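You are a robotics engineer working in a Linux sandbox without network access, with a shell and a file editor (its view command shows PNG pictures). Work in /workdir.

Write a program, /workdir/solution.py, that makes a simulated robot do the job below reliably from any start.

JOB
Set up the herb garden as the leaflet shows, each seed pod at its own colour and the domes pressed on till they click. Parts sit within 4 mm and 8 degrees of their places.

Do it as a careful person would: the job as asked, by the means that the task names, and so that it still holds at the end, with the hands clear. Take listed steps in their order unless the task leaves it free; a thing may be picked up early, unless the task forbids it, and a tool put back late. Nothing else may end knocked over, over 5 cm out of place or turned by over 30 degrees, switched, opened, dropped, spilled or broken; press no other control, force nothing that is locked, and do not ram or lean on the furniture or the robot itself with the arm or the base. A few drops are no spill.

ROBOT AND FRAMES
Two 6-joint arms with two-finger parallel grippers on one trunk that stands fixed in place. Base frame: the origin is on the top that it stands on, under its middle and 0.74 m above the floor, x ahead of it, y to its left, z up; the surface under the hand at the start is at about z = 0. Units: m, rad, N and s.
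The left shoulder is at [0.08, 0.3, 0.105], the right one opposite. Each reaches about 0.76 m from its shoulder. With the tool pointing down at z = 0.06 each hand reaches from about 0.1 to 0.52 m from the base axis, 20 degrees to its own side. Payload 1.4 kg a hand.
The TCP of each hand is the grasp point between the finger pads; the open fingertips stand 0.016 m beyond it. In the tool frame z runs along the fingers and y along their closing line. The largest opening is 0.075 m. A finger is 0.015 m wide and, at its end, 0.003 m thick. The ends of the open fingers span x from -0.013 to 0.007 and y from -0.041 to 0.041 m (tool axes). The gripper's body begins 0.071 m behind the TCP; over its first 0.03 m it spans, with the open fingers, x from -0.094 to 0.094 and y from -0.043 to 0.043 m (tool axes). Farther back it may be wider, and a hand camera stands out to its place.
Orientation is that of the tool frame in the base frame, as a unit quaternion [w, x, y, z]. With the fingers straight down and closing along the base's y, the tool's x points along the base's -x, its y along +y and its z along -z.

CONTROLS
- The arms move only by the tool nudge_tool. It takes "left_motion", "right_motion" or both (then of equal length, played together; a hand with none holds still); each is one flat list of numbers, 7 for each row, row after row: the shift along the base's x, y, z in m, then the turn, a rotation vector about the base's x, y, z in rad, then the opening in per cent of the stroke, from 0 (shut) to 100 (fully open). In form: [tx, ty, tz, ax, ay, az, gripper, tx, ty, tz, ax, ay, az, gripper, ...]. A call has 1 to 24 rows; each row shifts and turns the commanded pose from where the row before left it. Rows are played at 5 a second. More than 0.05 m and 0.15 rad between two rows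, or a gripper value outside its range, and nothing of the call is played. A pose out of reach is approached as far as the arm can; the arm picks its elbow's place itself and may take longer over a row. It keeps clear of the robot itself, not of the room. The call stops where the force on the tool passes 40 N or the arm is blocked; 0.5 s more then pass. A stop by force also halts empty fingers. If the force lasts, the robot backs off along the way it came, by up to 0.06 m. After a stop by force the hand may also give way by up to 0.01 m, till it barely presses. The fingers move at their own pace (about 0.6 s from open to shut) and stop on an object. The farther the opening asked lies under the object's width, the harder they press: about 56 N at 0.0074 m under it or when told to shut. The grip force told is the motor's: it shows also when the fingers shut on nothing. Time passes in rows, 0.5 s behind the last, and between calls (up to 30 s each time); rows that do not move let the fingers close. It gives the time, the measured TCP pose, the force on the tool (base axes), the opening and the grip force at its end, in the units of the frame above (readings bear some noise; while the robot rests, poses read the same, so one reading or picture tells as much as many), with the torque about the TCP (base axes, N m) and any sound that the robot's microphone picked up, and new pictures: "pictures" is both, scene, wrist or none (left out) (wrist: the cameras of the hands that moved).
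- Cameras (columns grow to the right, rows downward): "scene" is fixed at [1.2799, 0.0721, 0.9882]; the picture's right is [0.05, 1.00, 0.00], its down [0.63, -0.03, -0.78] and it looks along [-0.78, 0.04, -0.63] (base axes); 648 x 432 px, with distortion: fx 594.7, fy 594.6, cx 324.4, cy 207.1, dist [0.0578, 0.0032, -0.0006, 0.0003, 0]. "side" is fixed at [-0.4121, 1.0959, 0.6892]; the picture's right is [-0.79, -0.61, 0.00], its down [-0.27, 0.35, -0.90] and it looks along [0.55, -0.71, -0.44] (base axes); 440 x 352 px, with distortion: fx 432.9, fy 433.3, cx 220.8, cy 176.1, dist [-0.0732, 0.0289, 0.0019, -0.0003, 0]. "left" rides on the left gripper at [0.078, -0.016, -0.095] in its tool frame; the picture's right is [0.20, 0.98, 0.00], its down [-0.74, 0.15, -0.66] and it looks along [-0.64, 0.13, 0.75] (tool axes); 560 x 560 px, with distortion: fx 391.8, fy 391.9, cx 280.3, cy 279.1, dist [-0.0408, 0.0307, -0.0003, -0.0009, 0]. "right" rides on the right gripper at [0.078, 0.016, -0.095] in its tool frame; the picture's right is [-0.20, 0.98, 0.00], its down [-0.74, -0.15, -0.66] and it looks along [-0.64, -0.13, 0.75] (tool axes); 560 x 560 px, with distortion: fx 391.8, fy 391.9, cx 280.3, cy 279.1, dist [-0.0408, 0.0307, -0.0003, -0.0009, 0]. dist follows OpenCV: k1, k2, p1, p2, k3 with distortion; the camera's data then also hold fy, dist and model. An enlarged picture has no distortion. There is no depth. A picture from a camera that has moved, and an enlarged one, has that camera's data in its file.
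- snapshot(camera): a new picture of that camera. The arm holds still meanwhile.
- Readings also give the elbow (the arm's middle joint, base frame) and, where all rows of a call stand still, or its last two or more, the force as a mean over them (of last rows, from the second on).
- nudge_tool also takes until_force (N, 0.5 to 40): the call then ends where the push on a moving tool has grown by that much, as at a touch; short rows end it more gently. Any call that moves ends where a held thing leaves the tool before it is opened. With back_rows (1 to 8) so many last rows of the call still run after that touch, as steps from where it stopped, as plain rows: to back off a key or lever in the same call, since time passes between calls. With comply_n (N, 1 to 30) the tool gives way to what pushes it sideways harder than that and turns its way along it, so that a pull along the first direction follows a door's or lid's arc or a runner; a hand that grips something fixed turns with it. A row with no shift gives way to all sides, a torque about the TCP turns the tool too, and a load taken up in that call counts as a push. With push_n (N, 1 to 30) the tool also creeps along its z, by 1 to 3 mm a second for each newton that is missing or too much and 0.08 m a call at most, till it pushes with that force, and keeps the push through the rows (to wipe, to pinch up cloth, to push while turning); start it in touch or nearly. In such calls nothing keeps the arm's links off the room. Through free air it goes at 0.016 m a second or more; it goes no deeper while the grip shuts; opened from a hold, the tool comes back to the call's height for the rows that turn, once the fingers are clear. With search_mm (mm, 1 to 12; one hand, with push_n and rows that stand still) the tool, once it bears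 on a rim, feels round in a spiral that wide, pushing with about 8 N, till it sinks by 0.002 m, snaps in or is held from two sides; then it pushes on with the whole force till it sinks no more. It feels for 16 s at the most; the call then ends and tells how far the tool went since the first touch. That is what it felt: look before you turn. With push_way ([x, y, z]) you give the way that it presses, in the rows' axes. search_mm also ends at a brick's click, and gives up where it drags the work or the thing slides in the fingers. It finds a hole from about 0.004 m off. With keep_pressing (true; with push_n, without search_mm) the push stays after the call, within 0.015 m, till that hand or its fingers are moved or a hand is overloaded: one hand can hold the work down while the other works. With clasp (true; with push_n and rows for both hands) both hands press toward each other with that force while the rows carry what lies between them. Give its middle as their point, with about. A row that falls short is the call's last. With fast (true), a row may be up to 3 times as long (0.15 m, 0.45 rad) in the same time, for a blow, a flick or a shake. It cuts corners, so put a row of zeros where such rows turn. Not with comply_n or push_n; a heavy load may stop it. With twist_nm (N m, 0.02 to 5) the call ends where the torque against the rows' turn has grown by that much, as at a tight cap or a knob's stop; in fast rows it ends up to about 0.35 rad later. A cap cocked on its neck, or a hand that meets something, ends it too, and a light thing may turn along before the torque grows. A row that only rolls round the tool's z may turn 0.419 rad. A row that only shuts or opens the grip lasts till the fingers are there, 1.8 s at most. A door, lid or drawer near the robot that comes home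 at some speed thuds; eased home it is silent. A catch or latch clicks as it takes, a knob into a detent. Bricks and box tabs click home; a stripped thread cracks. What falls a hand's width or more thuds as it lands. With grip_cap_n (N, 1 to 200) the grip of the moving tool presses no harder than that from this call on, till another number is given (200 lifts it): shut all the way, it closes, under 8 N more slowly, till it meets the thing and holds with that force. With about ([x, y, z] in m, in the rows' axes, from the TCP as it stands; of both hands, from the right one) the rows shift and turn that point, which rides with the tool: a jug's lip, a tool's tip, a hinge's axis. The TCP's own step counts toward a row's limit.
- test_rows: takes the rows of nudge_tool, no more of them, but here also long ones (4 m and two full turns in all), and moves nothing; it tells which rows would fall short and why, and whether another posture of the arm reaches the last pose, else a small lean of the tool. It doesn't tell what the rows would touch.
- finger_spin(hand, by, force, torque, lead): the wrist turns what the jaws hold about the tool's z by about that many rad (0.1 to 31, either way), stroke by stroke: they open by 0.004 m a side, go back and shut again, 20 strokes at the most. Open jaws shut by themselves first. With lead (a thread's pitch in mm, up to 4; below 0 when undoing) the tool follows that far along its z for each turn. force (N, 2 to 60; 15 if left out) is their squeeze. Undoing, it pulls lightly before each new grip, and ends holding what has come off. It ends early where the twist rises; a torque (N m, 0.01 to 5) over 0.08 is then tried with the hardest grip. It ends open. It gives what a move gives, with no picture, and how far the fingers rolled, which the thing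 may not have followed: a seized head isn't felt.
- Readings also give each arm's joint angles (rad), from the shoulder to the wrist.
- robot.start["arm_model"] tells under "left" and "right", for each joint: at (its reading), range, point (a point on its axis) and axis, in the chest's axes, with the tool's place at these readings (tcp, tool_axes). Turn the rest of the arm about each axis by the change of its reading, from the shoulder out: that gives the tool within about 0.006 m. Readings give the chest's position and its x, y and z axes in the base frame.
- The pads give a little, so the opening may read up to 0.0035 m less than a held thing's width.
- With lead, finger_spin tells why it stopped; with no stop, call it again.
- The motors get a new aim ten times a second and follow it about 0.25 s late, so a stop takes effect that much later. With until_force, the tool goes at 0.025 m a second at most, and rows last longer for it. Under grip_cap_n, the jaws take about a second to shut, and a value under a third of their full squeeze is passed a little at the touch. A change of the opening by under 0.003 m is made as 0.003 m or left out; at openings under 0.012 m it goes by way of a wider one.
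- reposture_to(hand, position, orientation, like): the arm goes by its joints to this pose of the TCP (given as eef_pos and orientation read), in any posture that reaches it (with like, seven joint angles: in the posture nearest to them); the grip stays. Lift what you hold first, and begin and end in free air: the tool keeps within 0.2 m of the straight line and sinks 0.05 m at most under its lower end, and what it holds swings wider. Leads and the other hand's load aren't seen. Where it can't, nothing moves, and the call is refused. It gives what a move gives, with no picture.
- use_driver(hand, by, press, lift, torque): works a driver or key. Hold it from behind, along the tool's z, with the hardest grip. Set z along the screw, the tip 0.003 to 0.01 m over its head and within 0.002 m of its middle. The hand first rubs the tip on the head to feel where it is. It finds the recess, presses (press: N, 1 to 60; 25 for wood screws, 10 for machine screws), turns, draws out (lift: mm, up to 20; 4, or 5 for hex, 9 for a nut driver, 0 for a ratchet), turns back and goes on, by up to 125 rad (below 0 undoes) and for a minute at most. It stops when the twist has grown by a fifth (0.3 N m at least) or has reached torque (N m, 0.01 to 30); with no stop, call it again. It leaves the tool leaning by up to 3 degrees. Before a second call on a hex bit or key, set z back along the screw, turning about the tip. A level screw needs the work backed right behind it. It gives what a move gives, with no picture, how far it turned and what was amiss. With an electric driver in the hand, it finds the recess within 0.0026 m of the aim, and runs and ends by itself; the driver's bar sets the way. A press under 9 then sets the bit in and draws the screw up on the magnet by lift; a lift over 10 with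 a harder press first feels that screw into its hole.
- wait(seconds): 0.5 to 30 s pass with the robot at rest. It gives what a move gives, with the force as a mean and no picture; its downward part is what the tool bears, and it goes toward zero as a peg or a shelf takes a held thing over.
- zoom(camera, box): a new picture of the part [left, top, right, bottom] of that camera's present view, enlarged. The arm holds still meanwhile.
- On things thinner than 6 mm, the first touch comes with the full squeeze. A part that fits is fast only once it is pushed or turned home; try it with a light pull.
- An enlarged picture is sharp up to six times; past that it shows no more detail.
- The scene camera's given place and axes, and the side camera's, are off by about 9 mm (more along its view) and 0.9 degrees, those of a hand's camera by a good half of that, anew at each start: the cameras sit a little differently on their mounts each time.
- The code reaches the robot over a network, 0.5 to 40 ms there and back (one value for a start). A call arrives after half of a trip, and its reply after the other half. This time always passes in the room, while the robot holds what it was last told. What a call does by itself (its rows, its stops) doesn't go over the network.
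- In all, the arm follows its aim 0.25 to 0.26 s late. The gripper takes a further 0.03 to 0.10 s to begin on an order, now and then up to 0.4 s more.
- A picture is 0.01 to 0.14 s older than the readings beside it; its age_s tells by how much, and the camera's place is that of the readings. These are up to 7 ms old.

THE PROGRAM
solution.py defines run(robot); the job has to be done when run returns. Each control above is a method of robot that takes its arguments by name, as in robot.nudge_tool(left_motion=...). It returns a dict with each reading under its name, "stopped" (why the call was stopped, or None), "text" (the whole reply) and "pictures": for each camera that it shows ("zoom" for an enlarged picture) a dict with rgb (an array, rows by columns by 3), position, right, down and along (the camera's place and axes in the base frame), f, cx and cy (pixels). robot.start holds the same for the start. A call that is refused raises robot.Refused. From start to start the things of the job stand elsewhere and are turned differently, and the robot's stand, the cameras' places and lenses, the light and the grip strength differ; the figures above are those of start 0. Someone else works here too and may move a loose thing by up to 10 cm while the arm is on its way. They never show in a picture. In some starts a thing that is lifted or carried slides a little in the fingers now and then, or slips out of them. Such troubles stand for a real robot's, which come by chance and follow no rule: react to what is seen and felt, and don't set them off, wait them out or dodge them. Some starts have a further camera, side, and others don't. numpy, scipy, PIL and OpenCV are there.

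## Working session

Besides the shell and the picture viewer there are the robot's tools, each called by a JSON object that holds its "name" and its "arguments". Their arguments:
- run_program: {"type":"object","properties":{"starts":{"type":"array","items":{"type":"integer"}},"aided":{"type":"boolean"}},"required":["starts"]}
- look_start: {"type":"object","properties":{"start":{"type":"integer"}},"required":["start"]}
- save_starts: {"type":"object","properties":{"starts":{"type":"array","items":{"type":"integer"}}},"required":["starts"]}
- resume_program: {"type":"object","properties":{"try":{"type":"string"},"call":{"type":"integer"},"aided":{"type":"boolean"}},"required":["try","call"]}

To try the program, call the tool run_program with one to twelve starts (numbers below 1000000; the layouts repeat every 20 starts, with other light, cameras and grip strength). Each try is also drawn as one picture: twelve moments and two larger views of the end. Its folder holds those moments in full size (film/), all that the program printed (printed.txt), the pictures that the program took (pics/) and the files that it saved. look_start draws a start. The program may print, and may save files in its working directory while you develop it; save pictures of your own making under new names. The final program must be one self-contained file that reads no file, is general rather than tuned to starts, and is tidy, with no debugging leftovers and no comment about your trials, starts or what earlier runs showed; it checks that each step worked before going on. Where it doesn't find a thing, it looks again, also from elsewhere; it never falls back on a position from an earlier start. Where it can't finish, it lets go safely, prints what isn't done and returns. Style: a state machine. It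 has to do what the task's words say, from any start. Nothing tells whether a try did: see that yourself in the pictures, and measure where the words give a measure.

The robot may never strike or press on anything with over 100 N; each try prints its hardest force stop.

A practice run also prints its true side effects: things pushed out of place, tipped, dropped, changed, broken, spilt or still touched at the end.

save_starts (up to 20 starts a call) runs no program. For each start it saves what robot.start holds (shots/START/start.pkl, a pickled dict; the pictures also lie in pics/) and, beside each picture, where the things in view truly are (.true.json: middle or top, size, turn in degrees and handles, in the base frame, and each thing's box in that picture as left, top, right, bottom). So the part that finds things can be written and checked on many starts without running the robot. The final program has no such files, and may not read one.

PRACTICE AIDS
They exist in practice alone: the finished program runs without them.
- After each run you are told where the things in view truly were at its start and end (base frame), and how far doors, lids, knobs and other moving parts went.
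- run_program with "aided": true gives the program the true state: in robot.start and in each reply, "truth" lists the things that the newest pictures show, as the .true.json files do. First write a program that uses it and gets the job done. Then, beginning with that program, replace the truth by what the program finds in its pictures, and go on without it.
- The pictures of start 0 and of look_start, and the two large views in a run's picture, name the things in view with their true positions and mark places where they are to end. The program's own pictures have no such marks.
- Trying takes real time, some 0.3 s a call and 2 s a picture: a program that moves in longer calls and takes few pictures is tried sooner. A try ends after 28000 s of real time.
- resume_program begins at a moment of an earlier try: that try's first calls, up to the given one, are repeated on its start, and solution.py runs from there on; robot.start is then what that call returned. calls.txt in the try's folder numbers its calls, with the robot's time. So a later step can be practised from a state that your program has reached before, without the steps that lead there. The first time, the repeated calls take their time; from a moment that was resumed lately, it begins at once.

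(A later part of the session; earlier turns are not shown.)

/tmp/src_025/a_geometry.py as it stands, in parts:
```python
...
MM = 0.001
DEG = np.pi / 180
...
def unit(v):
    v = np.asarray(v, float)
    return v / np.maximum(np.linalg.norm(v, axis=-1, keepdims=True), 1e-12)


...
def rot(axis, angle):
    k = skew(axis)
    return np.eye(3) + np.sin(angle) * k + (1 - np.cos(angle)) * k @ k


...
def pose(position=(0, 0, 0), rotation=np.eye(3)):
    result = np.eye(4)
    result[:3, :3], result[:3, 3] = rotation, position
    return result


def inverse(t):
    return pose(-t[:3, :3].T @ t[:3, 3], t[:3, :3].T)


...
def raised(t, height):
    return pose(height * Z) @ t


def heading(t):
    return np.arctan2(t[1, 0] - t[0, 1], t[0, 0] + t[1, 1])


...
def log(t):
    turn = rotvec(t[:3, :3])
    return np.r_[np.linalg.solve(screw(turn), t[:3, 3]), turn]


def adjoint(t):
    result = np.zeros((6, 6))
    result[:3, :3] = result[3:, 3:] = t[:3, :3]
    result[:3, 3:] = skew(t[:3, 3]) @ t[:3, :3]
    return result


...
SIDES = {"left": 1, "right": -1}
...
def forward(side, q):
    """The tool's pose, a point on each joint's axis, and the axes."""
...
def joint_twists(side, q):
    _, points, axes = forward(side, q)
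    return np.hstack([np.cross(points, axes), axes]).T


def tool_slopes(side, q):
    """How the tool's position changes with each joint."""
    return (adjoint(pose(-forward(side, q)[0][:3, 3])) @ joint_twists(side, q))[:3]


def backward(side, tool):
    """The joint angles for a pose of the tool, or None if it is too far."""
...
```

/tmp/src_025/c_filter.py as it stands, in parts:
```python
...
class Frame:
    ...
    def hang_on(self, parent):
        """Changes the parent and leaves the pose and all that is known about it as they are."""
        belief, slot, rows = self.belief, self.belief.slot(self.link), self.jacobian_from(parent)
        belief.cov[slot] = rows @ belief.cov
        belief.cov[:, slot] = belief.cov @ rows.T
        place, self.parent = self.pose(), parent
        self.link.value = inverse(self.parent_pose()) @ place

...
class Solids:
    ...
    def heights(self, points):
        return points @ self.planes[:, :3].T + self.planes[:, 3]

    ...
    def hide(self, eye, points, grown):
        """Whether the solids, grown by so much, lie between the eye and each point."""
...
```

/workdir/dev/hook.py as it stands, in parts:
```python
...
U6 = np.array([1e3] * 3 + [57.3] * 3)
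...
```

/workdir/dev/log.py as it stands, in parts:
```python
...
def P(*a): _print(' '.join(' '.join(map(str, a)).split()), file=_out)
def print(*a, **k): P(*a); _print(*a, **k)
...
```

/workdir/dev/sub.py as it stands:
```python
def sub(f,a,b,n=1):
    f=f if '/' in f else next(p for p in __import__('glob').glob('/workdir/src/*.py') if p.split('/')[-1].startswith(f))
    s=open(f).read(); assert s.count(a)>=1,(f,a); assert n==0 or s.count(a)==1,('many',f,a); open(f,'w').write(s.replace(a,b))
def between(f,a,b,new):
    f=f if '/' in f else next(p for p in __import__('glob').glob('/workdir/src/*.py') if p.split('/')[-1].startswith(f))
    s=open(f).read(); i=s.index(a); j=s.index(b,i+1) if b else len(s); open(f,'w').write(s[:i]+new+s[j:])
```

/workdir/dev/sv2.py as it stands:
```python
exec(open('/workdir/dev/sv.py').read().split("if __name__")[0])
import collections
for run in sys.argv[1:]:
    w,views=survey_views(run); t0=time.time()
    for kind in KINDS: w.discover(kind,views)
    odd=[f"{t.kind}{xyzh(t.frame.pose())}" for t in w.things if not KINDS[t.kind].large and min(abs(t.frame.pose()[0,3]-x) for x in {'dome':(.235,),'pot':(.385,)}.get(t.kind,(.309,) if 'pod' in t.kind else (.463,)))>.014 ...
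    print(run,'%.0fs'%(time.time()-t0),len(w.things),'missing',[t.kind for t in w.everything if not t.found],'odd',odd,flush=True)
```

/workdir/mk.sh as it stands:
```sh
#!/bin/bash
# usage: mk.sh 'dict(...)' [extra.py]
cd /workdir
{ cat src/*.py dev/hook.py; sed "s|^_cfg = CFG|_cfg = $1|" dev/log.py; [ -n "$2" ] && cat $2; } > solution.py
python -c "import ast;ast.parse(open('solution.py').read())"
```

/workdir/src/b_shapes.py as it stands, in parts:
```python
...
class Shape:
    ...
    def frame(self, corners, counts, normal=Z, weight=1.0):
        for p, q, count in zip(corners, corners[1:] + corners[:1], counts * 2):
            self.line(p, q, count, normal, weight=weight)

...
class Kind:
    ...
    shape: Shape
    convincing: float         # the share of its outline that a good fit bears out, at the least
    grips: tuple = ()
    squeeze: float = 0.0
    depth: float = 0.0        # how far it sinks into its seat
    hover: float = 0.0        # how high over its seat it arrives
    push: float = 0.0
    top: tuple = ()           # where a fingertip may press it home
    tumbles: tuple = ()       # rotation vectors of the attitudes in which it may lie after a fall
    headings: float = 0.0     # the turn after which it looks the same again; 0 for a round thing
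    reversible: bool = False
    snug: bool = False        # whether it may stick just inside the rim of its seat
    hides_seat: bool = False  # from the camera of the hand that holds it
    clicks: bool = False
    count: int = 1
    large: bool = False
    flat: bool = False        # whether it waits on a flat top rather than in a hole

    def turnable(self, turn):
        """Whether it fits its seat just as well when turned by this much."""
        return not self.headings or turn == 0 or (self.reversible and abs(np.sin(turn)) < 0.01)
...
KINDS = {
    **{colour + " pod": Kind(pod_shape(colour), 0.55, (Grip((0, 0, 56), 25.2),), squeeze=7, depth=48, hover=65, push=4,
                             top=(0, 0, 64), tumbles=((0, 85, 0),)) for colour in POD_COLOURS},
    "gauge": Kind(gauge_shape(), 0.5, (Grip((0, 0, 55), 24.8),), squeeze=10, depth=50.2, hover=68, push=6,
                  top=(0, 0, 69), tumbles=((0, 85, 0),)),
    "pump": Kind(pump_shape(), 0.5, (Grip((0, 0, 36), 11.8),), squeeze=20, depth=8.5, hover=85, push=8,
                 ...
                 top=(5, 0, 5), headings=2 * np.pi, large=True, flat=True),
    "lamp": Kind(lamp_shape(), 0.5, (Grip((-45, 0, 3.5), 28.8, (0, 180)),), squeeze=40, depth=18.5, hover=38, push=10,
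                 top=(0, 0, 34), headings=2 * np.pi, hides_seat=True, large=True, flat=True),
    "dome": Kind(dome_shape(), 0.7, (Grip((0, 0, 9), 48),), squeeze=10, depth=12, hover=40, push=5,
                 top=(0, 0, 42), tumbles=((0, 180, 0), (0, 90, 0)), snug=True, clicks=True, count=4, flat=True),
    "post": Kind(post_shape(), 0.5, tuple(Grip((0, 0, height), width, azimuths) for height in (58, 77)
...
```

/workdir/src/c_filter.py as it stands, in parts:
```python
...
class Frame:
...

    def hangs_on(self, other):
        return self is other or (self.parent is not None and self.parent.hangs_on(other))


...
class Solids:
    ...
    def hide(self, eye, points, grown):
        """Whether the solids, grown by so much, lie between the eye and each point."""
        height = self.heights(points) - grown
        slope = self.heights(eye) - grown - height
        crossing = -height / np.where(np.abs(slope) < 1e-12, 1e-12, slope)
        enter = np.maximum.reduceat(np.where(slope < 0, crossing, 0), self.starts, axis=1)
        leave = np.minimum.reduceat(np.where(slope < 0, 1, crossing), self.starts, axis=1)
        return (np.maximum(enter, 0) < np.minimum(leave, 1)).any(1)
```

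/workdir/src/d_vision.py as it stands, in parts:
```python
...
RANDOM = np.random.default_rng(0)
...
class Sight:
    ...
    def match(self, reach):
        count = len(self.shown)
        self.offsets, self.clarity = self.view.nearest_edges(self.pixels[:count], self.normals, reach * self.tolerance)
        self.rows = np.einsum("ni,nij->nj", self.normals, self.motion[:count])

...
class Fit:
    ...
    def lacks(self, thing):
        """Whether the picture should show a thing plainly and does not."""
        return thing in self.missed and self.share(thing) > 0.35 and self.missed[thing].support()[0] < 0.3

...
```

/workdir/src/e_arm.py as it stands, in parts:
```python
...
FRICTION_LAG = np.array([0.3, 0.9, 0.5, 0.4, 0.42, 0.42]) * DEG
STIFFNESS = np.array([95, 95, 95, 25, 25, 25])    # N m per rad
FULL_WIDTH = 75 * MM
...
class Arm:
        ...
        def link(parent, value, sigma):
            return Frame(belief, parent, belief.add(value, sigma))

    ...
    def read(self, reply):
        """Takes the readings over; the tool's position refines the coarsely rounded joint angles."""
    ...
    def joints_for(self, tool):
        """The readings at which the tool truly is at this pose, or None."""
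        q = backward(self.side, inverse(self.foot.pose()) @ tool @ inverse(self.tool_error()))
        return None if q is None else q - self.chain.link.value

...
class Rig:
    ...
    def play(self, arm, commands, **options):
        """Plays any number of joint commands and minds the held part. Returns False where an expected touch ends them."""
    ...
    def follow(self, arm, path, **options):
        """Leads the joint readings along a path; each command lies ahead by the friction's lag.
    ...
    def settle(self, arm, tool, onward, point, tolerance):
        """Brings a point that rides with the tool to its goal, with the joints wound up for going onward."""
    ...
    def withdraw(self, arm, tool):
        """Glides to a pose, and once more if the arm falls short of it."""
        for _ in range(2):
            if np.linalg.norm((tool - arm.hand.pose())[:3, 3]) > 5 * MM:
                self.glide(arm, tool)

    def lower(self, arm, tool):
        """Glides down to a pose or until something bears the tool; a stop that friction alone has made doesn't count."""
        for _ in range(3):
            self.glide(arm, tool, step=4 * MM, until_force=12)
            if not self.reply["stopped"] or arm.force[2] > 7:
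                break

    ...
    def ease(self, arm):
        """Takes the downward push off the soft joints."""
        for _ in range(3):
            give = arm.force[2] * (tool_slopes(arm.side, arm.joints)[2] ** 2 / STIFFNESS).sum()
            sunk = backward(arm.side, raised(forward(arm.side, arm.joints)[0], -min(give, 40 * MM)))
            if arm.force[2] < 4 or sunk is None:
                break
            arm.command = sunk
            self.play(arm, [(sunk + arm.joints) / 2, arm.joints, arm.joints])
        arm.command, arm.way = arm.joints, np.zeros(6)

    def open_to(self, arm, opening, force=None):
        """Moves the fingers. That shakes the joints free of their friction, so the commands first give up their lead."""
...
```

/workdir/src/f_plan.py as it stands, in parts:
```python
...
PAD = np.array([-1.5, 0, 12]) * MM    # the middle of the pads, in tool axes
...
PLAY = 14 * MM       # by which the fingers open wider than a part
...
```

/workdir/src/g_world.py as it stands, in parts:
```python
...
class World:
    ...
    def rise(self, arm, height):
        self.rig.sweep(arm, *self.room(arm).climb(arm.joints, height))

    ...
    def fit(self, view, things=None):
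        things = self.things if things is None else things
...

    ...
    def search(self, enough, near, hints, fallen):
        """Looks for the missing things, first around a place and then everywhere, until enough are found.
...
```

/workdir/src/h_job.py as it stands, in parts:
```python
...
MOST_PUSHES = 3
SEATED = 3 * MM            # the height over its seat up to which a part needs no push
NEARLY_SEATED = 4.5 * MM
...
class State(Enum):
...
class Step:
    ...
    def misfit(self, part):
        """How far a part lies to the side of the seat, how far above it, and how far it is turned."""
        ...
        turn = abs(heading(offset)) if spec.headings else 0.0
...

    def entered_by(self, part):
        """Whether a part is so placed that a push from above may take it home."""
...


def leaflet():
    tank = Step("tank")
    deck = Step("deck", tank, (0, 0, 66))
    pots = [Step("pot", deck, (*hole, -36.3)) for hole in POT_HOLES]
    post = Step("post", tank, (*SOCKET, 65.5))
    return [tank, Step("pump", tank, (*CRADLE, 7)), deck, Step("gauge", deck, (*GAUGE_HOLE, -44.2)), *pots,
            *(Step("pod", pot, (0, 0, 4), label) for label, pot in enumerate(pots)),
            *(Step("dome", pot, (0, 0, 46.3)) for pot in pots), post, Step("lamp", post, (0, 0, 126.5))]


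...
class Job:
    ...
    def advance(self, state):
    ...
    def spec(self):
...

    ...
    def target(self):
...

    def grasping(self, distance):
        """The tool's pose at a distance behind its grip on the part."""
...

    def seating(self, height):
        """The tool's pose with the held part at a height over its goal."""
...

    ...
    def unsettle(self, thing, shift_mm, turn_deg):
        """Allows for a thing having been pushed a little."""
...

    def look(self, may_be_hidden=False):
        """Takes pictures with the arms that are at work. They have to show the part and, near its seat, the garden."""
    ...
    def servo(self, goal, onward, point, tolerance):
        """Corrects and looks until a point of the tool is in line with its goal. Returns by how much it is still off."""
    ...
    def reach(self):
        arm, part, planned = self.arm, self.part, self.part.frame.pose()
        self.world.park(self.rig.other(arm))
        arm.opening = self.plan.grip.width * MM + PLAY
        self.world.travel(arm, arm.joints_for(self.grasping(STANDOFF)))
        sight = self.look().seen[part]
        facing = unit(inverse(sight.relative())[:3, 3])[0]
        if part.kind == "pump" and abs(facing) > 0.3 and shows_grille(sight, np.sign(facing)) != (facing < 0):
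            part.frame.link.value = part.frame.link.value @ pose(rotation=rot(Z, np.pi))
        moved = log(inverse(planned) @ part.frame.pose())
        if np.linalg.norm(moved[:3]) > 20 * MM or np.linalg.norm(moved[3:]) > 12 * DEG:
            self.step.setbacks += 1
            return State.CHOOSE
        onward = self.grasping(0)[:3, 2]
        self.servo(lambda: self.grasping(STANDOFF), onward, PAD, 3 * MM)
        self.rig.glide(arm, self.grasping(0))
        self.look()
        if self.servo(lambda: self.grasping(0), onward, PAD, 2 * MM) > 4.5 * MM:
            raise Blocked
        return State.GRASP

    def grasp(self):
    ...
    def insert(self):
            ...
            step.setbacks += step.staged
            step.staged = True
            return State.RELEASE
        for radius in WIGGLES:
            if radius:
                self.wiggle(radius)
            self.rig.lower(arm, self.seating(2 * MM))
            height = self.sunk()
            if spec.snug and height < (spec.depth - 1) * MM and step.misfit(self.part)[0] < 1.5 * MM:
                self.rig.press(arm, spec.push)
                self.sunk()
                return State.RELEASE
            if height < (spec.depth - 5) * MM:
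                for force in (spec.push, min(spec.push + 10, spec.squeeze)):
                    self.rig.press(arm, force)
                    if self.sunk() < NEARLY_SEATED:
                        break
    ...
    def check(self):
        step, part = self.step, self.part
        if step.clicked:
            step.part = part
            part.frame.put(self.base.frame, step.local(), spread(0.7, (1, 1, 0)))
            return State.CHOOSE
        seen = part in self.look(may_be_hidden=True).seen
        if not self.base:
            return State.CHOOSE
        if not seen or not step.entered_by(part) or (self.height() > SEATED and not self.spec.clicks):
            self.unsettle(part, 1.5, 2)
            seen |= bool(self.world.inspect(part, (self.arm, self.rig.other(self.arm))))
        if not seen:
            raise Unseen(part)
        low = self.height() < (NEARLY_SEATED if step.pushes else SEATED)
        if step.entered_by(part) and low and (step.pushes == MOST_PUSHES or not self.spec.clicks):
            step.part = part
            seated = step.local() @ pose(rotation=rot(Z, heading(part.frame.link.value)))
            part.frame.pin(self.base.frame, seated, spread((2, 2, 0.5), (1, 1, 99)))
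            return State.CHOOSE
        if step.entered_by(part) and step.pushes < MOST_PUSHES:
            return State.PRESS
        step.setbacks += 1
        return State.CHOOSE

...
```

View /workdir/runs/026_start17/film.png

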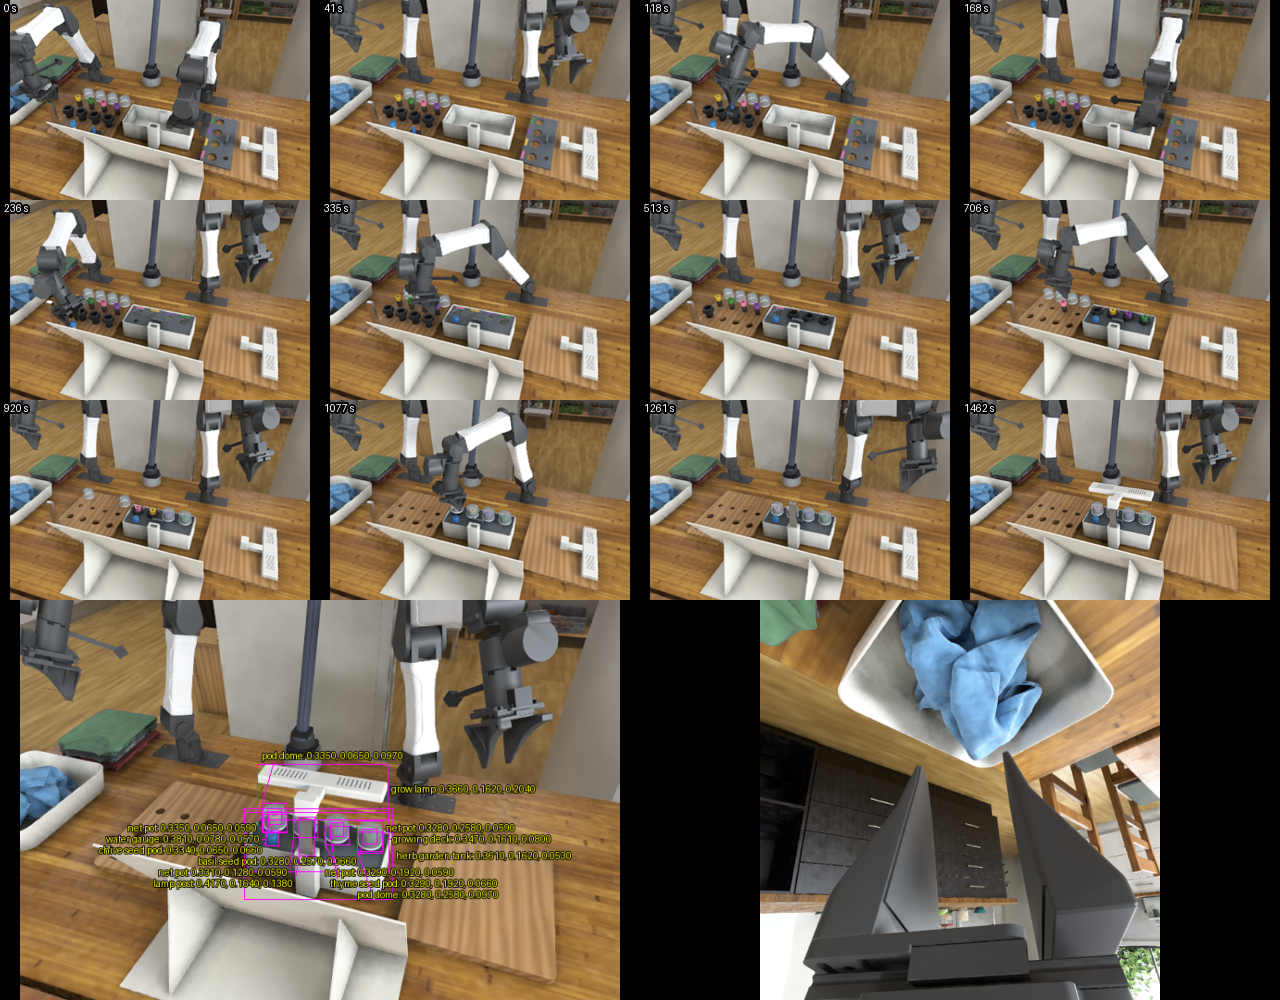

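```bash
cd /workdir; cat > dev/domes.py <<'E'
import sys,glob,re
for f in sorted(glob.glob(f'/workdir/runs/{sys.argv[1]}*/log.txt')):
    st=k='';o=''
    for l in open(f):
        m=re.match(r'([A-Z]+) n=(\d+) t=\d+ ?([^!\n]*)',l)
        if m:
            st,k=m[1],m[3].strip()
            if k==sys.argv[2] and st in('REACH','INSERT','CHECK','PRESS','RECOVER'): o+={'REACH':f'\n   @{m[2]}','INSERT':' I','CHECK':' k','PRESS':' P','RECOVER':' !!'}[st]
        elif k==sys.argv[2] and st in('INSERT','CHECK','PRESS'):
            m=re.search(r'seat \[(.*)\]',l)
            if m and st!='PRESS':
                v=list(map(float,m[1].split())); o+=' %.0f/%.1f/%.0f°'%(v[2],(v[0]**2+v[1]**2)**.5,(v[3]**2+v[4]**2)**.5)+('?' if '!'+k.split()[0] in l else '')
            m=re.search(r'push_n=(\d+)',l)
            if m: o+=f' {m[1]}N'+('*' if 'snap' in l else '')
    print(f.split('/')[-2],o)
E
python dev/domes.py 028 dome
```

```text
028_start0 
028_start15 
   @539 I 9/0.2/1° 5N 8/0.6/6° k 7/1.8/4° P 10N 16N* k
   @580 I 10/1.3/1° 5N 10/0.9/3° k 10/0.4/2° P 10N 16N* k
   @622 I 4/1.0/0° 5N -0/1.8/1° k 2/1.1/0° P 10N 16N* k
   @667 I 11/0.8/1° 5N 11/0.7/2° k 22/1.0/2°? !! k 2/0.9/1° 2/1.0/1° P 10N 16N* k
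028_start17 
   @497 I 1/0.1/0° 5N 0/0.6/1° k 2/0.4/0° P 10N 16N* k
   @541 I 6/0.4/1° 5N -0/1.5/2° k 1/0.3/1° P 10N 16N* k
   @588 I 4/1.0/0° 5N 0/1.8/2° k 2/0.4/1° P 10N 16N* k
   @626 I 12/0.8/1° 11/4.0/2° 9/1.9/1° I 9/1.4/1° 5N 9/1.6/2° k 25/1.1/1°? !! k -2/0.9/2° -2/0.7/3° P 10N 16N 21N 26N k 4/1.8/21° 5/2.8/19°
   @708 I 10/1.8/1° 0/0.5/1° 5N 0/0.4/1° k 3/1.5/1° P 10N 16N* k
028_start18 
   @551 I 8/0.7/1° 5N 8/0.8/2° k 9/2.3/9° P 10N 16N 21N* k
   @598 I 4/1.0/1° 5N 0/1.7/2° k 2/0.1/1° P 10N 16N 21N* k
   @639 I 11/1.2/1° 5N 10/1.1/3° k 8/1.7/15° 8/1.1/15°
   @669 I 10/1.0/1° 5N 1/2.1/2° k 2/3.8/1° P 10N 16N* k
   @715 !! I 5N k -0/3.2/0°
   @755 I 10/2.5/1° 9/2.3/1° 10/4.3/1° I 13/2.6/1° 12/2.5/2° 10/1.7/1° 5N 10/2.3/3° k 22/0.8/3°? !!
   @833 !!
   @875 !!
   @912 !!
   @934 !!
   @958 !!
028_start19 
   @519 I 7/0.3/7° 3/0.4/1° 5N 3/0.4/1° k 3/0.4/0° P 10N 16N 21N* k
   @572 I -0/1.0/0° 5N 0/1.6/0° k 2/0.3/0° P 10N 16N* k
   @616 I 2/0.5/0° 5N 1/1.2/1° k 3/1.4/1° P 10N 16N* k
   @659 I 12/1.8/1° 11/3.9/3° 8/1.9/2° I 4/1.1/1° 5N 2/1.1/2° k 13/2.1/2° P 10N 16N* k
028_start3 
   @446 I 7/1.0/6° 5N 7/1.1/7° k 7/1.4/8° P 10N 16N* k
   @487 I 8/1.3/2° 5N 8/1.3/3° k 9/2.5/13° P 10N 16N 21N 26N k 6/0.4/14° P 10N 16N 21N 26N k 8/0.5/15° 8/0.5/15° P 10N 16N 21N 26N k 8/0.0/15° 8/0.8/15°
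   @571 I 10/0.7/6° 9/0.5/1° 5N 9/0.5/6° k 10/2.8/10° P 10N 16N 21N* k
   @622 I 2/0.8/0° 5N 1/1.5/1° k 2/1.1/1° P 10N 16N 21N* k
   @664 I 8/0.5/1° 5N 8/0.5/3° k 13/2.3/3° P 10N 16N* k
028_start7 
   @496 I 3/0.2/1° 5N 0/0.6/1° k 2/0.7/1° P 10N 16N* k
   @535 I 9/1.7/5° 6/0.4/1° 5N 3/0.4/1° k 3/1.3/0° P 10N* k
   @587 I 4/0.4/0° 5N 0/1.6/2° k 2/0.4/1° P 10N 16N* k
   @630 I 1/0.4/0° 5N 0/0.7/2° k 9/0.5/1° P 10N 16N* k
028_start9 
   @491 I 0/0.6/1° 5N -0/1.0/0° k 2/1.3/1° P 10N* k
   @528 I 10/2.3/1° 5/0.7/1° 5N 7/1.0/7° k 4/2.4/2° P 10N 16N* k
   @575 I 9/0.6/1° 5N 9/1.0/2° k 10/4.0/16° 9/2.8/19°
   @615 I 2/0.4/0° 5N -0/0.6/1° k 2/1.2/1° P 10N* k
   @670 I 13/1.3/1° 7/1.3/1° 5N 5/1.4/2° k 12/3.4/2° P 10N 16N 21N 26N* k
```

```bash
cd /workdir; cat > /tmp/m.py <<'E'
import resource,sys
sys.argv=['x','028_start15']
exec(open('/workdir/dev/sv2.py').read())
print(resource.getrusage(resource.RUSAGE_SELF).ru_maxrss/1024,'MB')
E
python /tmp/m.py; python - <<'E'
import json
for run,a,b in (('028_start7',640,660),('028_start15',680,700)):
    log=open(f'/workdir/runs/{run}/log.txt').read().split('\n')
    i=next(i for i,l in enumerate(log) if l.startswith('INSERT') and a<int(l.split()[1][2:])<b+10)
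    print('\n'.join(x[:130] for x in log[i:i+9]))
    n0=int(log[i].split()[1][2:])
    exec(open('/workdir/src/a_geometry.py').read())
    for l in open(f'/workdir/runs/{run}/mot.txt'):
        m=json.loads(l)
        if n0<m['n']<n0+10:
            s=SIDES[m['arm']]; z=lambda q:(forward(s,np.array(q))[0][:3,3]*1e3).round(1)
            print('   ',m['n'],m['by'],z(m['q0']),'->',z(m['q']),'cmd',z(m['c'][-1])[2],m['F'])
E
```

```text
028_start15 35s 18 missing [] odd []
705.48046875 MB
INSERT n=655 t=1052 dome
#656 until_=12 F [4 8 3] w 45.6 g 10 z 110.6
@657 tank:70/6 dome:76/6 hand [ 0.2 -0.3 1.8 -0.1 0.6 0.1] seat [ 0.3 0.2 1.2 -0. 0.1 0.1]
#658 push_n=5 F [5 5 7] w 45.6 g 10 z 109.2
@659 tank:69/6 dome:74/6 hand [ 0.7 -0.2 2. 0.1 -0.1 0.1] seat [ 0.7 0.2 0.3 0.4 -2.1 0. ]
RELEASE n=659 t=1056 dome
CHECK n=662 t=1061 dome
@663 tank:70/8 dome:48/9 hand [ 0.5 -1. 42. -0.4 -0.1 0.2] seat [-0.4 -0.3 9.3 0.5 -1.4 0.1]
PRESS n=663 t=1061 dome
    656 play follow [255.2 362.9 126.6] -> [254.9 363.1 110.6] cmd 116.0 [4.5, 7.5, 3.0]
    658 play press [254.9 363.1 110.6] -> [254.6 363.2 109.3] cmd 116.0 [4.7, 5.3, 6.9]
    660 play ease [254.6 363.2 109.3] -> [254.6 361.8 119.4] cmd 109.3 [-7.5, -12.0, -6.4]
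    661 play open_to [254.6 361.8 119.4] -> [254.8 361.4 120.1] cmd 119.4 [0.9, 1.0, -0.1]
    662 play follow [254.8 361.4 120.1] -> [249.5 350.6 156.8] cmd 166.8 [0.3, -0.6, -2.9]
    664 play follow [249.5 350.6 156.8] -> [242.3 339.2 231.5] cmd 237.3 [2.4, 2.1, 0.4]
INSERT n=683 t=1100 dome
#684 until_=12 F [5 6 5] w 45.6 g 9 z 114.3
@685 tank:69/6 dome:77/8 hand [-1.1 -0.2 -0.4 0. 1.2 -0.3] seat [ 0.2 -0.8 11. 0.1 -1. -0.1]
#686 push_n=5 F [4 5 8] w 45.6 g 8 z 113.4
@687 tank:69/7 dome:76/8 hand [-1. -0.2 -0.7 -0.3 1.1 -0.3] seat [ 0.1 -0.7 10.9 0.8 -2. -0.1]
RELEASE n=687 t=1105 dome
CHECK n=690 t=1110 dome
@691 tank:73/8 !dome:25/10 hand [-2.4 -0. 36.9 -0.3 0.1 -0.3] seat [ 1. -0.1 22. 0.5 -1.9 0.2]
RECOVER n=691 t=1110 dome !! Unseen ['dome']
    684 play follow [216.2 362.6 118.9] -> [215.5 362.4 114.2] cmd 109.9 [4.8, 6.0, 4.9]
    686 play press [215.5 362.4 114.2] -> [215.6 362.5 113.4] cmd 109.9 [4.0, 4.9, 8.2]
    688 play ease [215.6 362.5 113.4] -> [215.8 363.3 124.6] cmd 113.4 [-3.5, -6.0, -3.0]
    689 play open_to [215.8 363.3 124.6] -> [216.3 362.7 124.9] cmd 124.6 [-1.0, 0.0, 0.4]
    690 play follow [216.3 362.7 124.9] -> [210.9 355.  161. ] cmd 159.9 [-3.2, -5.9, -4.7]
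    692 play follow [210.9 355.  161. ] -> [209.1 351.8 176.5] cmd 176.5 [-3.1, -6.2, -3.2]
```

```bash
cd /workdir; cat > /tmp/ea.py <<'E'
import json,glob
exec(open('/workdir/src/a_geometry.py').read())
K=np.array([95,95,95,25,25,25.]); R=[]
for f in glob.glob('/workdir/runs/028*/mot.txt'):
    M=[json.loads(l) for l in open(f)]
    for p,m in zip(M,M[1:]):
        if m['by'].endswith('ease') and p['arm']==m['arm']:
            s=SIDES[m['arm']]; q=np.array(m['q0']); J=tool_slopes(s,q); C=J/K@J.T; F=np.array(p['F']); z=lambda q:forward(s,np.array(q))[0][:3,3]
            up=(z(m['c'][-1])-z(m['c0']))*1e3; rise=(z(m['q'])-z(q))*1e3; F2=np.array(m['F'])
            R.append([*(C@F*1e3),up[2],*rise,*(C@F2*1e3),F[2],F2[2],p['by'].endswith('press')])
R=np.array(R); np.set_printoptions(precision=1,suppress=True,linewidth=150)
print(len(R)); d=R[:,3]-R[:,2]
for lo,hi in((-9,-2),(-2,0),(0,2),(2,4),(4,6),(6,9),(9,30)):
    k=(d>=lo)&(d<hi)
    if k.any(): print((lo,hi),k.sum(),'F',R[k,10].mean().round(1),'true give',R[k,2].mean().round(1),'up',R[k,3].mean().round(1),'rise',R[k,6].mean().round(1),R[k,6].std().round(1),'left',R[k,9].mean().round(1),'Fz after',R[k,11].mean().round(1))
# identity: give_before - up + rise... = give_after
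A=np.c_[R[:,2]-R[:,9]]; y=R[:,3]-R[:,6]
print('scale',np.linalg.lstsq(A,y,rcond=None)[0],(y-A[:,0]).std(),(y-A[:,0]).mean())
E
python /tmp/ea.py
```

```text
254
(-9, -2) 125 F 8.8 true give 26.9 up 22.8 rise 7.1 5.6 left -13.9 Fz after -3.4
(-2, 0) 75 F 9.8 true give 20.3 up 19.2 rise 4.0 5.4 left -9.4 Fz after -2.6
(0, 2) 24 F 14.6 true give 24.9 up 25.7 rise 3.1 2.8 left -7.3 Fz after -1.9
(2, 4) 9 F 19.7 true give 30.8 up 33.6 rise 4.3 2.1 left -6.5 Fz after -1.2
(4, 6) 5 F 13.4 true give 22.3 up 26.8 rise 6.0 2.5 left -5.9 Fz after -1.7
(6, 9) 1 F 4.8 true give 2.8 up 9.5 rise 0.6 0.0 left -7.9 Fz after -0.7
scale [0.4] 14.824642060780192 -20.623670674349505
```

```bash
cd /workdir; cat > /tmp/ea.py <<'E'
import json,glob
exec(open('/workdir/src/a_geometry.py').read())
np.set_printoptions(precision=2,suppress=True,linewidth=150)
A=[];B=[];R=[]
for f in glob.glob('/workdir/runs/028*/mot.txt'):
    M=[json.loads(l) for l in open(f)]
    for p,m in zip(M,M[1:]):
        if m['by'].endswith('ease') and p['arm']==m['arm']:
            s=SIDES[m['arm']]; q=np.array(m['q0']); J=adjoint(pose(-forward(s,q)[0][:3,3]))@joint_twists(s,q)
            d=(np.array(m['c'][-1])-m['c0'])-(np.array(m['q'])-q)
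            A.append(-(np.linalg.inv(J).T*d)[:3]); B.append(np.array(m['F'])-p['F'])
            z=lambda q:forward(s,np.array(q))[0][2,3]*1e3
            R.append([z(m['c'][-1])-z(m['c0']),z(m['q'])-z(q),p['F'][2],m['F'][2],(J[2]**2/[95,95,95,25,25,25]).sum()*1e3,p['by'].endswith('press'),(J[:3]/[95,95,95,25,25,25]@J[:3].T@p['F'])[2]*1e3])
A=np.vstack(A);B=np.concatenate(B);R=np.array(R)
K=np.linalg.lstsq(A,B,rcond=None)[0]; print(K,(B-A@K).std(),B.std())
up,rise,F0,F1,c,pr,g=R.T
for lo,hi in((0,1.2),(1.2,1.6),(1.6,2),(2,2.5),(2.5,3),(3,9)):
  for flo,fhi in((4,8),(8,12),(12,40)):
    k=(c>=lo)&(c<hi)&(F0>=flo)&(F0<fhi)
    if k.sum()>2: print((lo,hi),(flo,fhi),k.sum(),'F0 %.1f up %.1f rise %.1f±%.1f F1 %.1f±%.1f  mm/N %.2f model %.2f'%(F0[k].mean(),up[k].mean(),rise[k].mean(),rise[k].std(),F1[k].mean(),F1[k].std(),((up-rise)/(F0-F1))[k].mean(),c[k].mean()))
E
python /tmp/ea.py
```

```text
[-30.43  22.89  41.95  35.59 -24.51  23.95] 2.5955105821052844 6.729431582975141
(0, 1.2) (4, 8) 3 F0 7.3 up 8.5 rise 0.3±0.2 F1 -0.6±1.2  mm/N 1.06 model 1.15
(0, 1.2) (8, 12) 11 F0 8.7 up 9.5 rise 0.4±0.2 F1 -0.8±1.8  mm/N 0.98 model 1.09
(1.2, 1.6) (4, 8) 14 F0 7.2 up 10.5 rise 0.6±0.5 F1 -1.8±1.0  mm/N 1.12 model 1.46
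(1.2, 1.6) (8, 12) 20 F0 8.9 up 12.4 rise 1.3±0.7 F1 -2.4±0.8  mm/N 0.99 model 1.39
(1.2, 1.6) (12, 40) 17 F0 20.1 up 28.2 rise 2.3±1.6 F1 -0.1±1.3  mm/N 1.28 model 1.40
(1.6, 2) (4, 8) 19 F0 6.9 up 12.7 rise 1.7±1.0 F1 -2.1±1.1  mm/N 1.28 model 1.84
(1.6, 2) (8, 12) 24 F0 9.3 up 16.4 rise 3.3±1.4 F1 -2.8±0.9  mm/N 1.09 model 1.76
(1.6, 2) (12, 40) 10 F0 17.6 up 30.4 rise 3.4±1.7 F1 -1.4±2.6  mm/N 1.42 model 1.78
(2, 2.5) (4, 8) 8 F0 7.3 up 15.9 rise 1.7±1.6 F1 -3.7±0.9  mm/N 1.29 model 2.17
(2, 2.5) (8, 12) 16 F0 10.3 up 23.3 rise 5.5±2.6 F1 -3.1±1.3  mm/N 1.33 model 2.27
(2, 2.5) (12, 40) 7 F0 18.4 up 36.9 rise 5.7±2.9 F1 -2.1±2.9  mm/N 1.51 model 2.15
(2.5, 3) (4, 8) 18 F0 6.3 up 17.7 rise 7.4±3.1 F1 -2.9±1.4  mm/N 1.14 model 2.80
(2.5, 3) (8, 12) 4 F0 9.3 up 26.7 rise 4.2±3.5 F1 -6.5±1.6  mm/N 1.43 model 2.88
(3, 9) (4, 8) 23 F0 6.1 up 22.2 rise 10.9±4.5 F1 -3.1±1.4  mm/N 1.21 model 3.62
(3, 9) (8, 12) 53 F0 10.3 up 35.4 rise 12.8±4.3 F1 -4.9±1.5  mm/N 1.51 model 3.52
(3, 9) (12, 40) 5 F0 13.2 up 40.0 rise 18.5±1.4 F1 -4.8±0.3  mm/N 1.20 model 3.55
```

```bash
cd /workdir; cat > /tmp/e4.py <<'E'
exec(open('/workdir/dev/sub.py').read())
sub('c','''        height = self.heights(points) - grown
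''','''        if len(points) > 1000:
            return np.concatenate([self.hide(eye, half, grown) for half in np.array_split(points, 2)])
        height = self.heights(points) - grown
''')
sub('c','''    def hangs_on(self, other):''','''    def turn_round(self):
        """Takes a thing that looks the same both ways to face the other way."""
        half_turn, slot = pose(rotation=rot(Z, np.pi)), self.belief.slot(self.link)
        self.link.value = self.link.value @ half_turn
        self.belief.cov[slot] = adjoint(half_turn) @ self.belief.cov[slot]
        self.belief.cov[:, slot] = self.belief.cov[:, slot] @ adjoint(half_turn).T

    def hangs_on(self, other):''')
sub('h','part.frame.link.value = part.frame.link.value @ pose(rotation=rot(Z, np.pi))','part.frame.turn_round()')
sub('h','''            step.part = part
            seated =''','''            step.part = part
            if self.spec.reversible and abs(heading(part.frame.link.value)) > np.pi / 2:
                part.frame.turn_round()
            seated =''')
sub('e','STIFFNESS = np.array([95, 95, 95, 25, 25, 25])    # N m per rad','SOFTNESS = 1.1 * MM    # by which the command lies below the tool for each newton that it pushes with')
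between('e','        for _ in range(3):\n            give =','            if arm.force[2] < 4','''        for _ in range(3):
            sunk = backward(arm.side, raised(forward(arm.side, arm.joints)[0], -SOFTNESS * arm.force[2]))
''')
# lamp seat
sub('h','(0, 0, 126.5)','(0, 0, 116)')
sub('b','squeeze=40, depth=18.5, hover=38, push=10,\n                 top=(0, 0, 34), headings','squeeze=40, depth=29, hover=48, push=6,\n                 top=(0, 0, 34), snug=14, headings')
sub('b','snug=True, clicks','snug=11, clicks')
sub('b','    snug: bool = False        # whether it may stick just inside the rim of its seat\n','')
sub('b','    tumbles: tuple = ()  ','    snug: float = 0.0         # from this height over its seat only the fingertip takes it home\n    tumbles: tuple = ()  ')
sub('h','if spec.snug and height < (spec.depth - 1) * MM and step.misfit(self.part)[0] < 1.5 * MM:','if spec.snug and height < spec.snug * MM and step.misfit(self.part)[0] < max(1.5 * MM, (spec.depth * MM - height) / 2):')
sub('h','if step.entered_by(part) and low and (step.pushes == MOST_PUSHES or not self.spec.clicks):','''pushed_enough = step.pushes >= (MOST_PUSHES if self.spec.clicks else bool(self.spec.snug))
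        if step.entered_by(part) and low and pushed_enough:''')
sub('h','low = self.height() < (NEARLY_SEATED if step.pushes else SEATED)','low = self.height() < (NEARLY_SEATED if step.pushes == MOST_PUSHES else SEATED)')
E
python /tmp/e4.py; python /tmp/m.py
cat > dev/x6.py <<'E'
def extra(job):
    s = job.steps
    job.steps = [s[0], s[2], s[4], s[6], s[12], s[14]]
    state = State.SURVEY; res = []
    for dome, grip in ((s[12], 10), (s[14], 22)):
        KINDS['dome'].squeeze = grip
        while not (state is State.INSERT and job.step is dome):
            P(state.name, job.rig.robot.n); state = job.advance(state)
            if state is State.DONE: break
        if state is State.DONE: break
        arm, rig, part = job.arm, job.rig, job.part
        def at(offset, h, axis=X, tilt=0): return job.target() @ pose(offset * MM + h * MM * Z, rot(axis, tilt * DEG)) @ inverse(part.frame.link.value)
        def ways():
            t = inverse(job.target()) @ arm.hand.pose(); u = unit(t[:3, 1] * [1, 1, 0]); return u, np.cross(Z, u)
        def hook(e, u):
            v = np.cross(Z, u); keys = [(0, 17, 0), (3, 18, 8), (3, 15, 8), (3, 11, 8), (-1, 9.5, 8), (-4, 8.5, 6), (-4, 7, 2), (-2, 5.5, 0), (0, 4, 0)]
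            keys = np.array(keys, float); ks = [np.array([np.interp(x, range(len(keys)), keys[:, j]) for j in range(3)]) for x in np.linspace(.3, len(keys) - 1, 23)]
            rig.follow(arm, [arm.joints_for(at(e + u * k[0], k[1], v, k[2])) for k in ks])
        def spiral(e):
            us = np.linspace(0, 1, 46)
            rig.follow(arm, [arm.joints_for(at(e * (1 - u) + rot(Z, 8 * np.pi * u) @ X * np.interp(u, (0, .15, .4, .9, 1), (0, 2, 4.5, 3, 0)), np.interp(u, (0, .15, .9, 1), (15, 10, 8, 6)))) for u in us])
        def seek(e):
            rig.lower(arm, at(e, 11)); rig.play(arm, [arm.command] * 6, push_n=5, push_way=[0., 0., -1.], search_mm=4); arm.command = arm.joints; P('TEXT', rig.reply['text'][:400])
        S = dict(plain=lambda e: rig.lower(arm, at(e, 6)), hookY=lambda e: hook(e, ways()[0]), hookX=lambda e: hook(e, ways()[1]), spiral=spiral, seek=seek)
        for k in range(15):
            name = list(S)[k % len(S)]; c = rig.clicks; l0 = part.frame.link.value
            e = rot(Z, RANDOM.uniform(0, 7)) @ X * 1.2
            rig.settle(arm, at(e, 17), -Z, part.frame.link.value[:3, 3], .7 * MM)
            S[name](e); f1 = arm.force.round()
            if name != 'seek': rig.lower(arm, job.seating(3 * MM))
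            h = job.sunk() * 1e3; d = log(inverse(l0) @ part.frame.link.value) * U6
            res.append((name, grip, round(h))); P('TRIAL', name, grip, '%.1f' % h, f1, arm.force.round(), 'slide', d.round(1), 'click' * (rig.clicks > c))
            if rig.clicks > c: dome.clicked = True; break
            rig.ease(arm)
            off = log(inverse(job.grasping(0)) @ arm.hand.pose())
            if h < 4.5 and (np.linalg.norm(off[:3]) > 4.5 * MM or np.linalg.norm(off[3:]) > 5 * DEG):
                arm.held = None; part.frame.hang_on(job.base.frame); job.unsettle(part, 1, 1.5)
                rig.open_to(arm, job.plan.grip.width * MM + PLAY); job.look(True)
                job.servo(lambda: job.grasping(0), job.grasping(0)[:3, 2], PAD, 2 * MM)
                job.grasp()
            rig.withdraw(arm, raised(arm.hand.pose(), 24 * MM - job.height()))
            job.unsettle(part, 1, 1.5); fit = job.look(True)
            if fit.lacks(job.base): P('POT GONE'); break
        state = State.RELEASE if dome.clicked else State.ALIGN
    for name in S: print(name, *[[h for n, g, h in res if n == name and g == gg] for gg in (10, 22)])
    if state is not State.DONE and arm.held:
        rig.open_to(arm, 0, 200); P('HARD', rig.reply['text'][:300])
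    while state is not State.DONE:
        P(state.name, job.rig.robot.n); state = job.advance(state)
    return True
E
./mk.sh "dict(draw=1,save=(),limit=8)" dev/x6.py
```

```text
028_start15 35s 18 missing [] odd []
510.70703125 MB
```

{"name": "run_program", "arguments": {"starts": [0,15,18,3]}}

```text
start 0: the program ran to its end; ended at 1331 s after 719 calls; force stops 0; side effects: herb dome1 broken; picture: runs/029_start0/film.png
truly, at the start (base frame, m): herb garden tank middle [0.32, 0.151, 0.053], turned -92.0 degrees; water pump middle [0.463, -0.06, 0.043], turned -90.0 degrees; growing deck middle [0.314, 0.4, 0.03], turned -1.0 degrees; water gauge middle [0.463, -0.15, 0.039], turned -90.0 degrees; net pot middle [0.385, -0.042, 0.033], turned -90.0 degrees; basil seed pod middle [0.309, -0.166, 0.036], turned -90.0 degrees; net pot middle [0.385, -0.104, 0.033], turned -90.0 degrees; thyme seed pod middle [0.309, -0.042, 0.036], turned -90.0 degrees; net pot middle [0.385, -0.166, 0.033], turned -90.0 degrees; dill seed pod middle [0.309, -0.228, 0.036], turned -90.0 degrees; net pot middle [0.385, -0.228, 0.033], turned -90.0 degrees; chive seed pod middle [0.309, -0.104, 0.036], turned -90.0 degrees; lamp post middle [0.463, -0.228, 0.077], turned -90.0 degrees; grow lamp middle [0.316, 0.534, 0.033], turned 179.0 degrees; pod dome middle [0.235, -0.042, 0.037], turned -90.0 degrees; pod dome middle [0.235, -0.104, 0.037], turned -90.0 degrees
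truly, at the end (base frame, m): herb garden tank middle [0.32, 0.151, 0.053], turned -92.0 degrees; water pump middle [0.463, -0.06, 0.043], turned -90.0 degrees; growing deck middle [0.306, 0.151, 0.08], turned -92.0 degrees; water gauge middle [0.463, -0.15, 0.039], turned -90.0 degrees; net pot middle [0.292, 0.248, 0.059], turned -21.0 degrees; basil seed pod middle [0.309, -0.166, 0.036], turned -90.0 degrees; net pot middle [0.388, -0.147, 0.032], turned -165.0 degrees; thyme seed pod middle [0.309, -0.042, 0.036], turned -90.0 degrees; net pot middle [0.378, -0.19, 0.045], turned -69.0 degrees; dill seed pod middle [0.309, -0.228, 0.036], turned -90.0 degrees; net pot middle [0.384, -0.231, 0.034], turned -90.0 degrees; chive seed pod middle [0.309, -0.104, 0.036], turned -90.0 degrees; lamp post middle [0.463, -0.228, 0.077], turned -90.0 degrees; grow lamp middle [0.316, 0.534, 0.033], turned 179.0 degrees; pod dome middle [0.292, 0.248, 0.097], turned -33.0 degrees; pod dome middle [0.236, -0.102, 0.037], turned -152.0 degrees
plain [4, 11, 4] [8, 8]
hookY [0, 0, -1] [8, 8]
hookX [9, 1, 0] [7, 8]
spiral [1, 9, 9] [8, 8]
seek [2, 1, 6] [7, 7]
Not done: pot, dome

start 15: the program ran to its end; ended at 1069 s after 643 calls; force stops 0; side effects: herb dome1 broken; picture: runs/029_start15/film.png
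truly, at the start (base frame, m): herb garden tank middle [0.312, 0.158, 0.053], turned -89.0 degrees; water pump middle [0.463, -0.06, 0.043], turned -90.0 degrees; growing deck middle [0.324, 0.385, 0.03], turned 0.0 degrees; water gauge middle [0.463, -0.15, 0.039], turned -90.0 degrees; net pot middle [0.385, -0.042, 0.033], turned -90.0 degrees; basil seed pod middle [0.309, -0.166, 0.036], turned -90.0 degrees; net pot middle [0.385, -0.104, 0.033], turned -90.0 degrees; thyme seed pod middle [0.309, -0.042, 0.036], turned -90.0 degrees; net pot middle [0.385, -0.166, 0.033], turned -90.0 degrees; dill seed pod middle [0.309, -0.228, 0.036], turned -90.0 degrees; net pot middle [0.385, -0.228, 0.033], turned -90.0 degrees; chive seed pod middle [0.309, -0.104, 0.036], turned -90.0 degrees; lamp post middle [0.463, -0.228, 0.077], turned -90.0 degrees; grow lamp middle [0.324, 0.519, 0.033], turned -180.0 degrees; pod dome middle [0.235, -0.042, 0.037], turned -90.0 degrees; pod dome middle [0.235, -0.104, 0.037], turned -90.0 degrees
truly, at the end (base frame, m): herb garden tank middle [0.312, 0.158, 0.053], turned -89.0 degrees; water pump middle [0.463, -0.06, 0.043], turned -90.0 degrees; growing deck middle [0.298, 0.158, 0.08], turned -89.0 degrees; water gauge middle [0.463, -0.15, 0.039], turned -90.0 degrees; net pot middle [0.281, 0.253, 0.059], turned -79.0 degrees; basil seed pod middle [0.309, -0.166, 0.036], turned -90.0 degrees; net pot middle [0.283, 0.127, 0.059], turned -61.0 degrees; thyme seed pod middle [0.309, -0.042, 0.036], turned -89.0 degrees; net pot middle [0.402, -0.175, 0.031], turned -95.0 degrees; dill seed pod middle [0.309, -0.228, 0.036], turned -90.0 degrees; net pot middle [0.385, -0.228, 0.033], turned -90.0 degrees; chive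 seed pod middle [0.309, -0.104, 0.036], turned -90.0 degrees; lamp post middle [0.463, -0.228, 0.077], turned -90.0 degrees; grow lamp middle [0.324, 0.519, 0.033], turned -180.0 degrees; pod dome middle [0.281, 0.253, 0.097], turned -26.0 degrees; pod dome middle [0.261, 0.054, 0.094], turned -1.0 degrees
plain [10, 7] [8, 9, 8]
hookY [0, 0] [9, 9, 9]
hookX [9, 1] [8, 8, 8]
spiral [9, 6] [8, 9, 9]
seek [0, 0] [8, 8, 8]
The herb garden is set up.

start 18: the program ran to its end; ended at 908 s after 587 calls; force stops 0; side effects: none; picture: runs/029_start18/film.png
truly, at the start (base frame, m): herb garden tank middle [0.365, 0.159, 0.053], turned -96.0 degrees; water pump middle [0.463, -0.06, 0.043], turned -90.0 degrees; growing deck middle [0.323, 0.409, 0.03], turned -3.0 degrees; water gauge middle [0.463, -0.15, 0.039], turned -90.0 degrees; net pot middle [0.385, -0.042, 0.033], turned -90.0 degrees; basil seed pod middle [0.309, -0.166, 0.036], turned -90.0 degrees; net pot middle [0.385, -0.104, 0.033], turned -90.0 degrees; thyme seed pod middle [0.309, -0.042, 0.036], turned -90.0 degrees; net pot middle [0.385, -0.166, 0.033], turned -90.0 degrees; dill seed pod middle [0.309, -0.228, 0.036], turned -90.0 degrees; net pot middle [0.385, -0.228, 0.033], turned -90.0 degrees; chive seed pod middle [0.309, -0.104, 0.036], turned -90.0 degrees; lamp post middle [0.463, -0.228, 0.077], turned -90.0 degrees; grow lamp middle [0.33, 0.543, 0.033], turned 177.0 degrees; pod dome middle [0.235, -0.042, 0.037], turned -90.0 degrees; pod dome middle [0.235, -0.104, 0.037], turned -90.0 degrees
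truly, at the end (base frame, m): herb garden tank middle [0.365, 0.159, 0.053], turned -96.0 degrees; water pump middle [0.463, -0.06, 0.043], turned -90.0 degrees; growing deck middle [0.351, 0.161, 0.08], turned -96.0 degrees; water gauge middle [0.463, -0.15, 0.039], turned -90.0 degrees; net pot middle [0.346, 0.259, 0.059], turned -28.0 degrees; basil seed pod middle [0.309, -0.166, 0.036], turned -90.0 degrees; net pot middle [0.333, 0.13, 0.059], turned -79.0 degrees; thyme seed pod middle [0.309, -0.042, 0.036], turned -90.0 degrees; net pot middle [0.275, 0.455, 0.045], turned 4.0 degrees; dill seed pod middle [0.309, -0.228, 0.036], turned -90.0 degrees; net pot middle [0.385, -0.228, 0.033], turned -90.0 degrees; chive seed pod middle [0.309, -0.104, 0.036], turned -90.0 degrees; lamp post middle [0.463, -0.228, 0.077], turned -90.0 degrees; grow lamp middle [0.33, 0.543, 0.033], turned 177.0 degrees; pod dome middle [0.235, -0.042, 0.037], turned -90.0 degrees; pod dome middle [0.235, -0.104, 0.037], turned -90.0 degrees
Not done: pot, dome, dome
plain [8] []
hookY [4] []
hookX [] []
spiral [] []
seek [] []

start 3: the program ran to its end; ended at 1541 s after 976 calls; force stops 0; side effects: none; picture: runs/029_start3/film.png
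truly, at the start (base frame, m): herb garden tank middle [0.33, 0.153, 0.053], turned -92.0 degrees; water pump middle [0.463, -0.06, 0.043], turned -90.0 degrees; growing deck middle [0.317, 0.369, 0.03], turned 1.0 degrees; water gauge middle [0.463, -0.15, 0.039], turned -90.0 degrees; net pot middle [0.385, -0.042, 0.033], turned -90.0 degrees; basil seed pod middle [0.309, -0.166, 0.036], turned -90.0 degrees; net pot middle [0.385, -0.104, 0.033], turned -90.0 degrees; thyme seed pod middle [0.309, -0.042, 0.036], turned -90.0 degrees; net pot middle [0.385, -0.166, 0.033], turned -90.0 degrees; dill seed pod middle [0.309, -0.228, 0.036], turned -90.0 degrees; net pot middle [0.385, -0.228, 0.033], turned -90.0 degrees; chive seed pod middle [0.309, -0.104, 0.036], turned -90.0 degrees; lamp post middle [0.463, -0.228, 0.077], turned -90.0 degrees; grow lamp middle [0.316, 0.503, 0.033], turned -179.0 degrees; pod dome middle [0.235, -0.042, 0.037], turned -90.0 degrees; pod dome middle [0.235, -0.104, 0.037], turned -90.0 degrees
truly, at the end (base frame, m): herb garden tank middle [0.33, 0.153, 0.053], turned -92.0 degrees; water pump middle [0.463, -0.06, 0.043], turned -90.0 degrees; growing deck middle [0.316, 0.154, 0.08], turned -92.0 degrees; water gauge middle [0.463, -0.15, 0.039], turned -90.0 degrees; net pot middle [0.303, 0.251, 0.059], turned -24.0 degrees; basil seed pod middle [0.309, -0.166, 0.036], turned -90.0 degrees; net pot middle [0.299, 0.121, 0.059], turned -73.0 degrees; thyme seed pod middle [0.309, -0.042, 0.036], turned -90.0 degrees; net pot middle [0.303, 0.251, 0.095], turned 156.0 degrees; dill seed pod middle [0.309, -0.228, 0.036], turned -90.0 degrees; net pot middle [0.397, -0.24, 0.032], turned -108.0 degrees; chive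 seed pod middle [0.309, -0.104, 0.036], turned -90.0 degrees; lamp post middle [0.463, -0.228, 0.077], turned -90.0 degrees; grow lamp middle [0.316, 0.503, 0.033], turned -179.0 degrees; pod dome middle [0.21, 0.035, 0.021], turned 172.0 degrees; pod dome middle [0.234, -0.109, 0.037], turned -90.0 degrees
Not done: pot, dome, dome
plain [8, 12] []
hookY [7, 5] []
hookX [3, 5] []
spiral [9] []
seek [4] []
```

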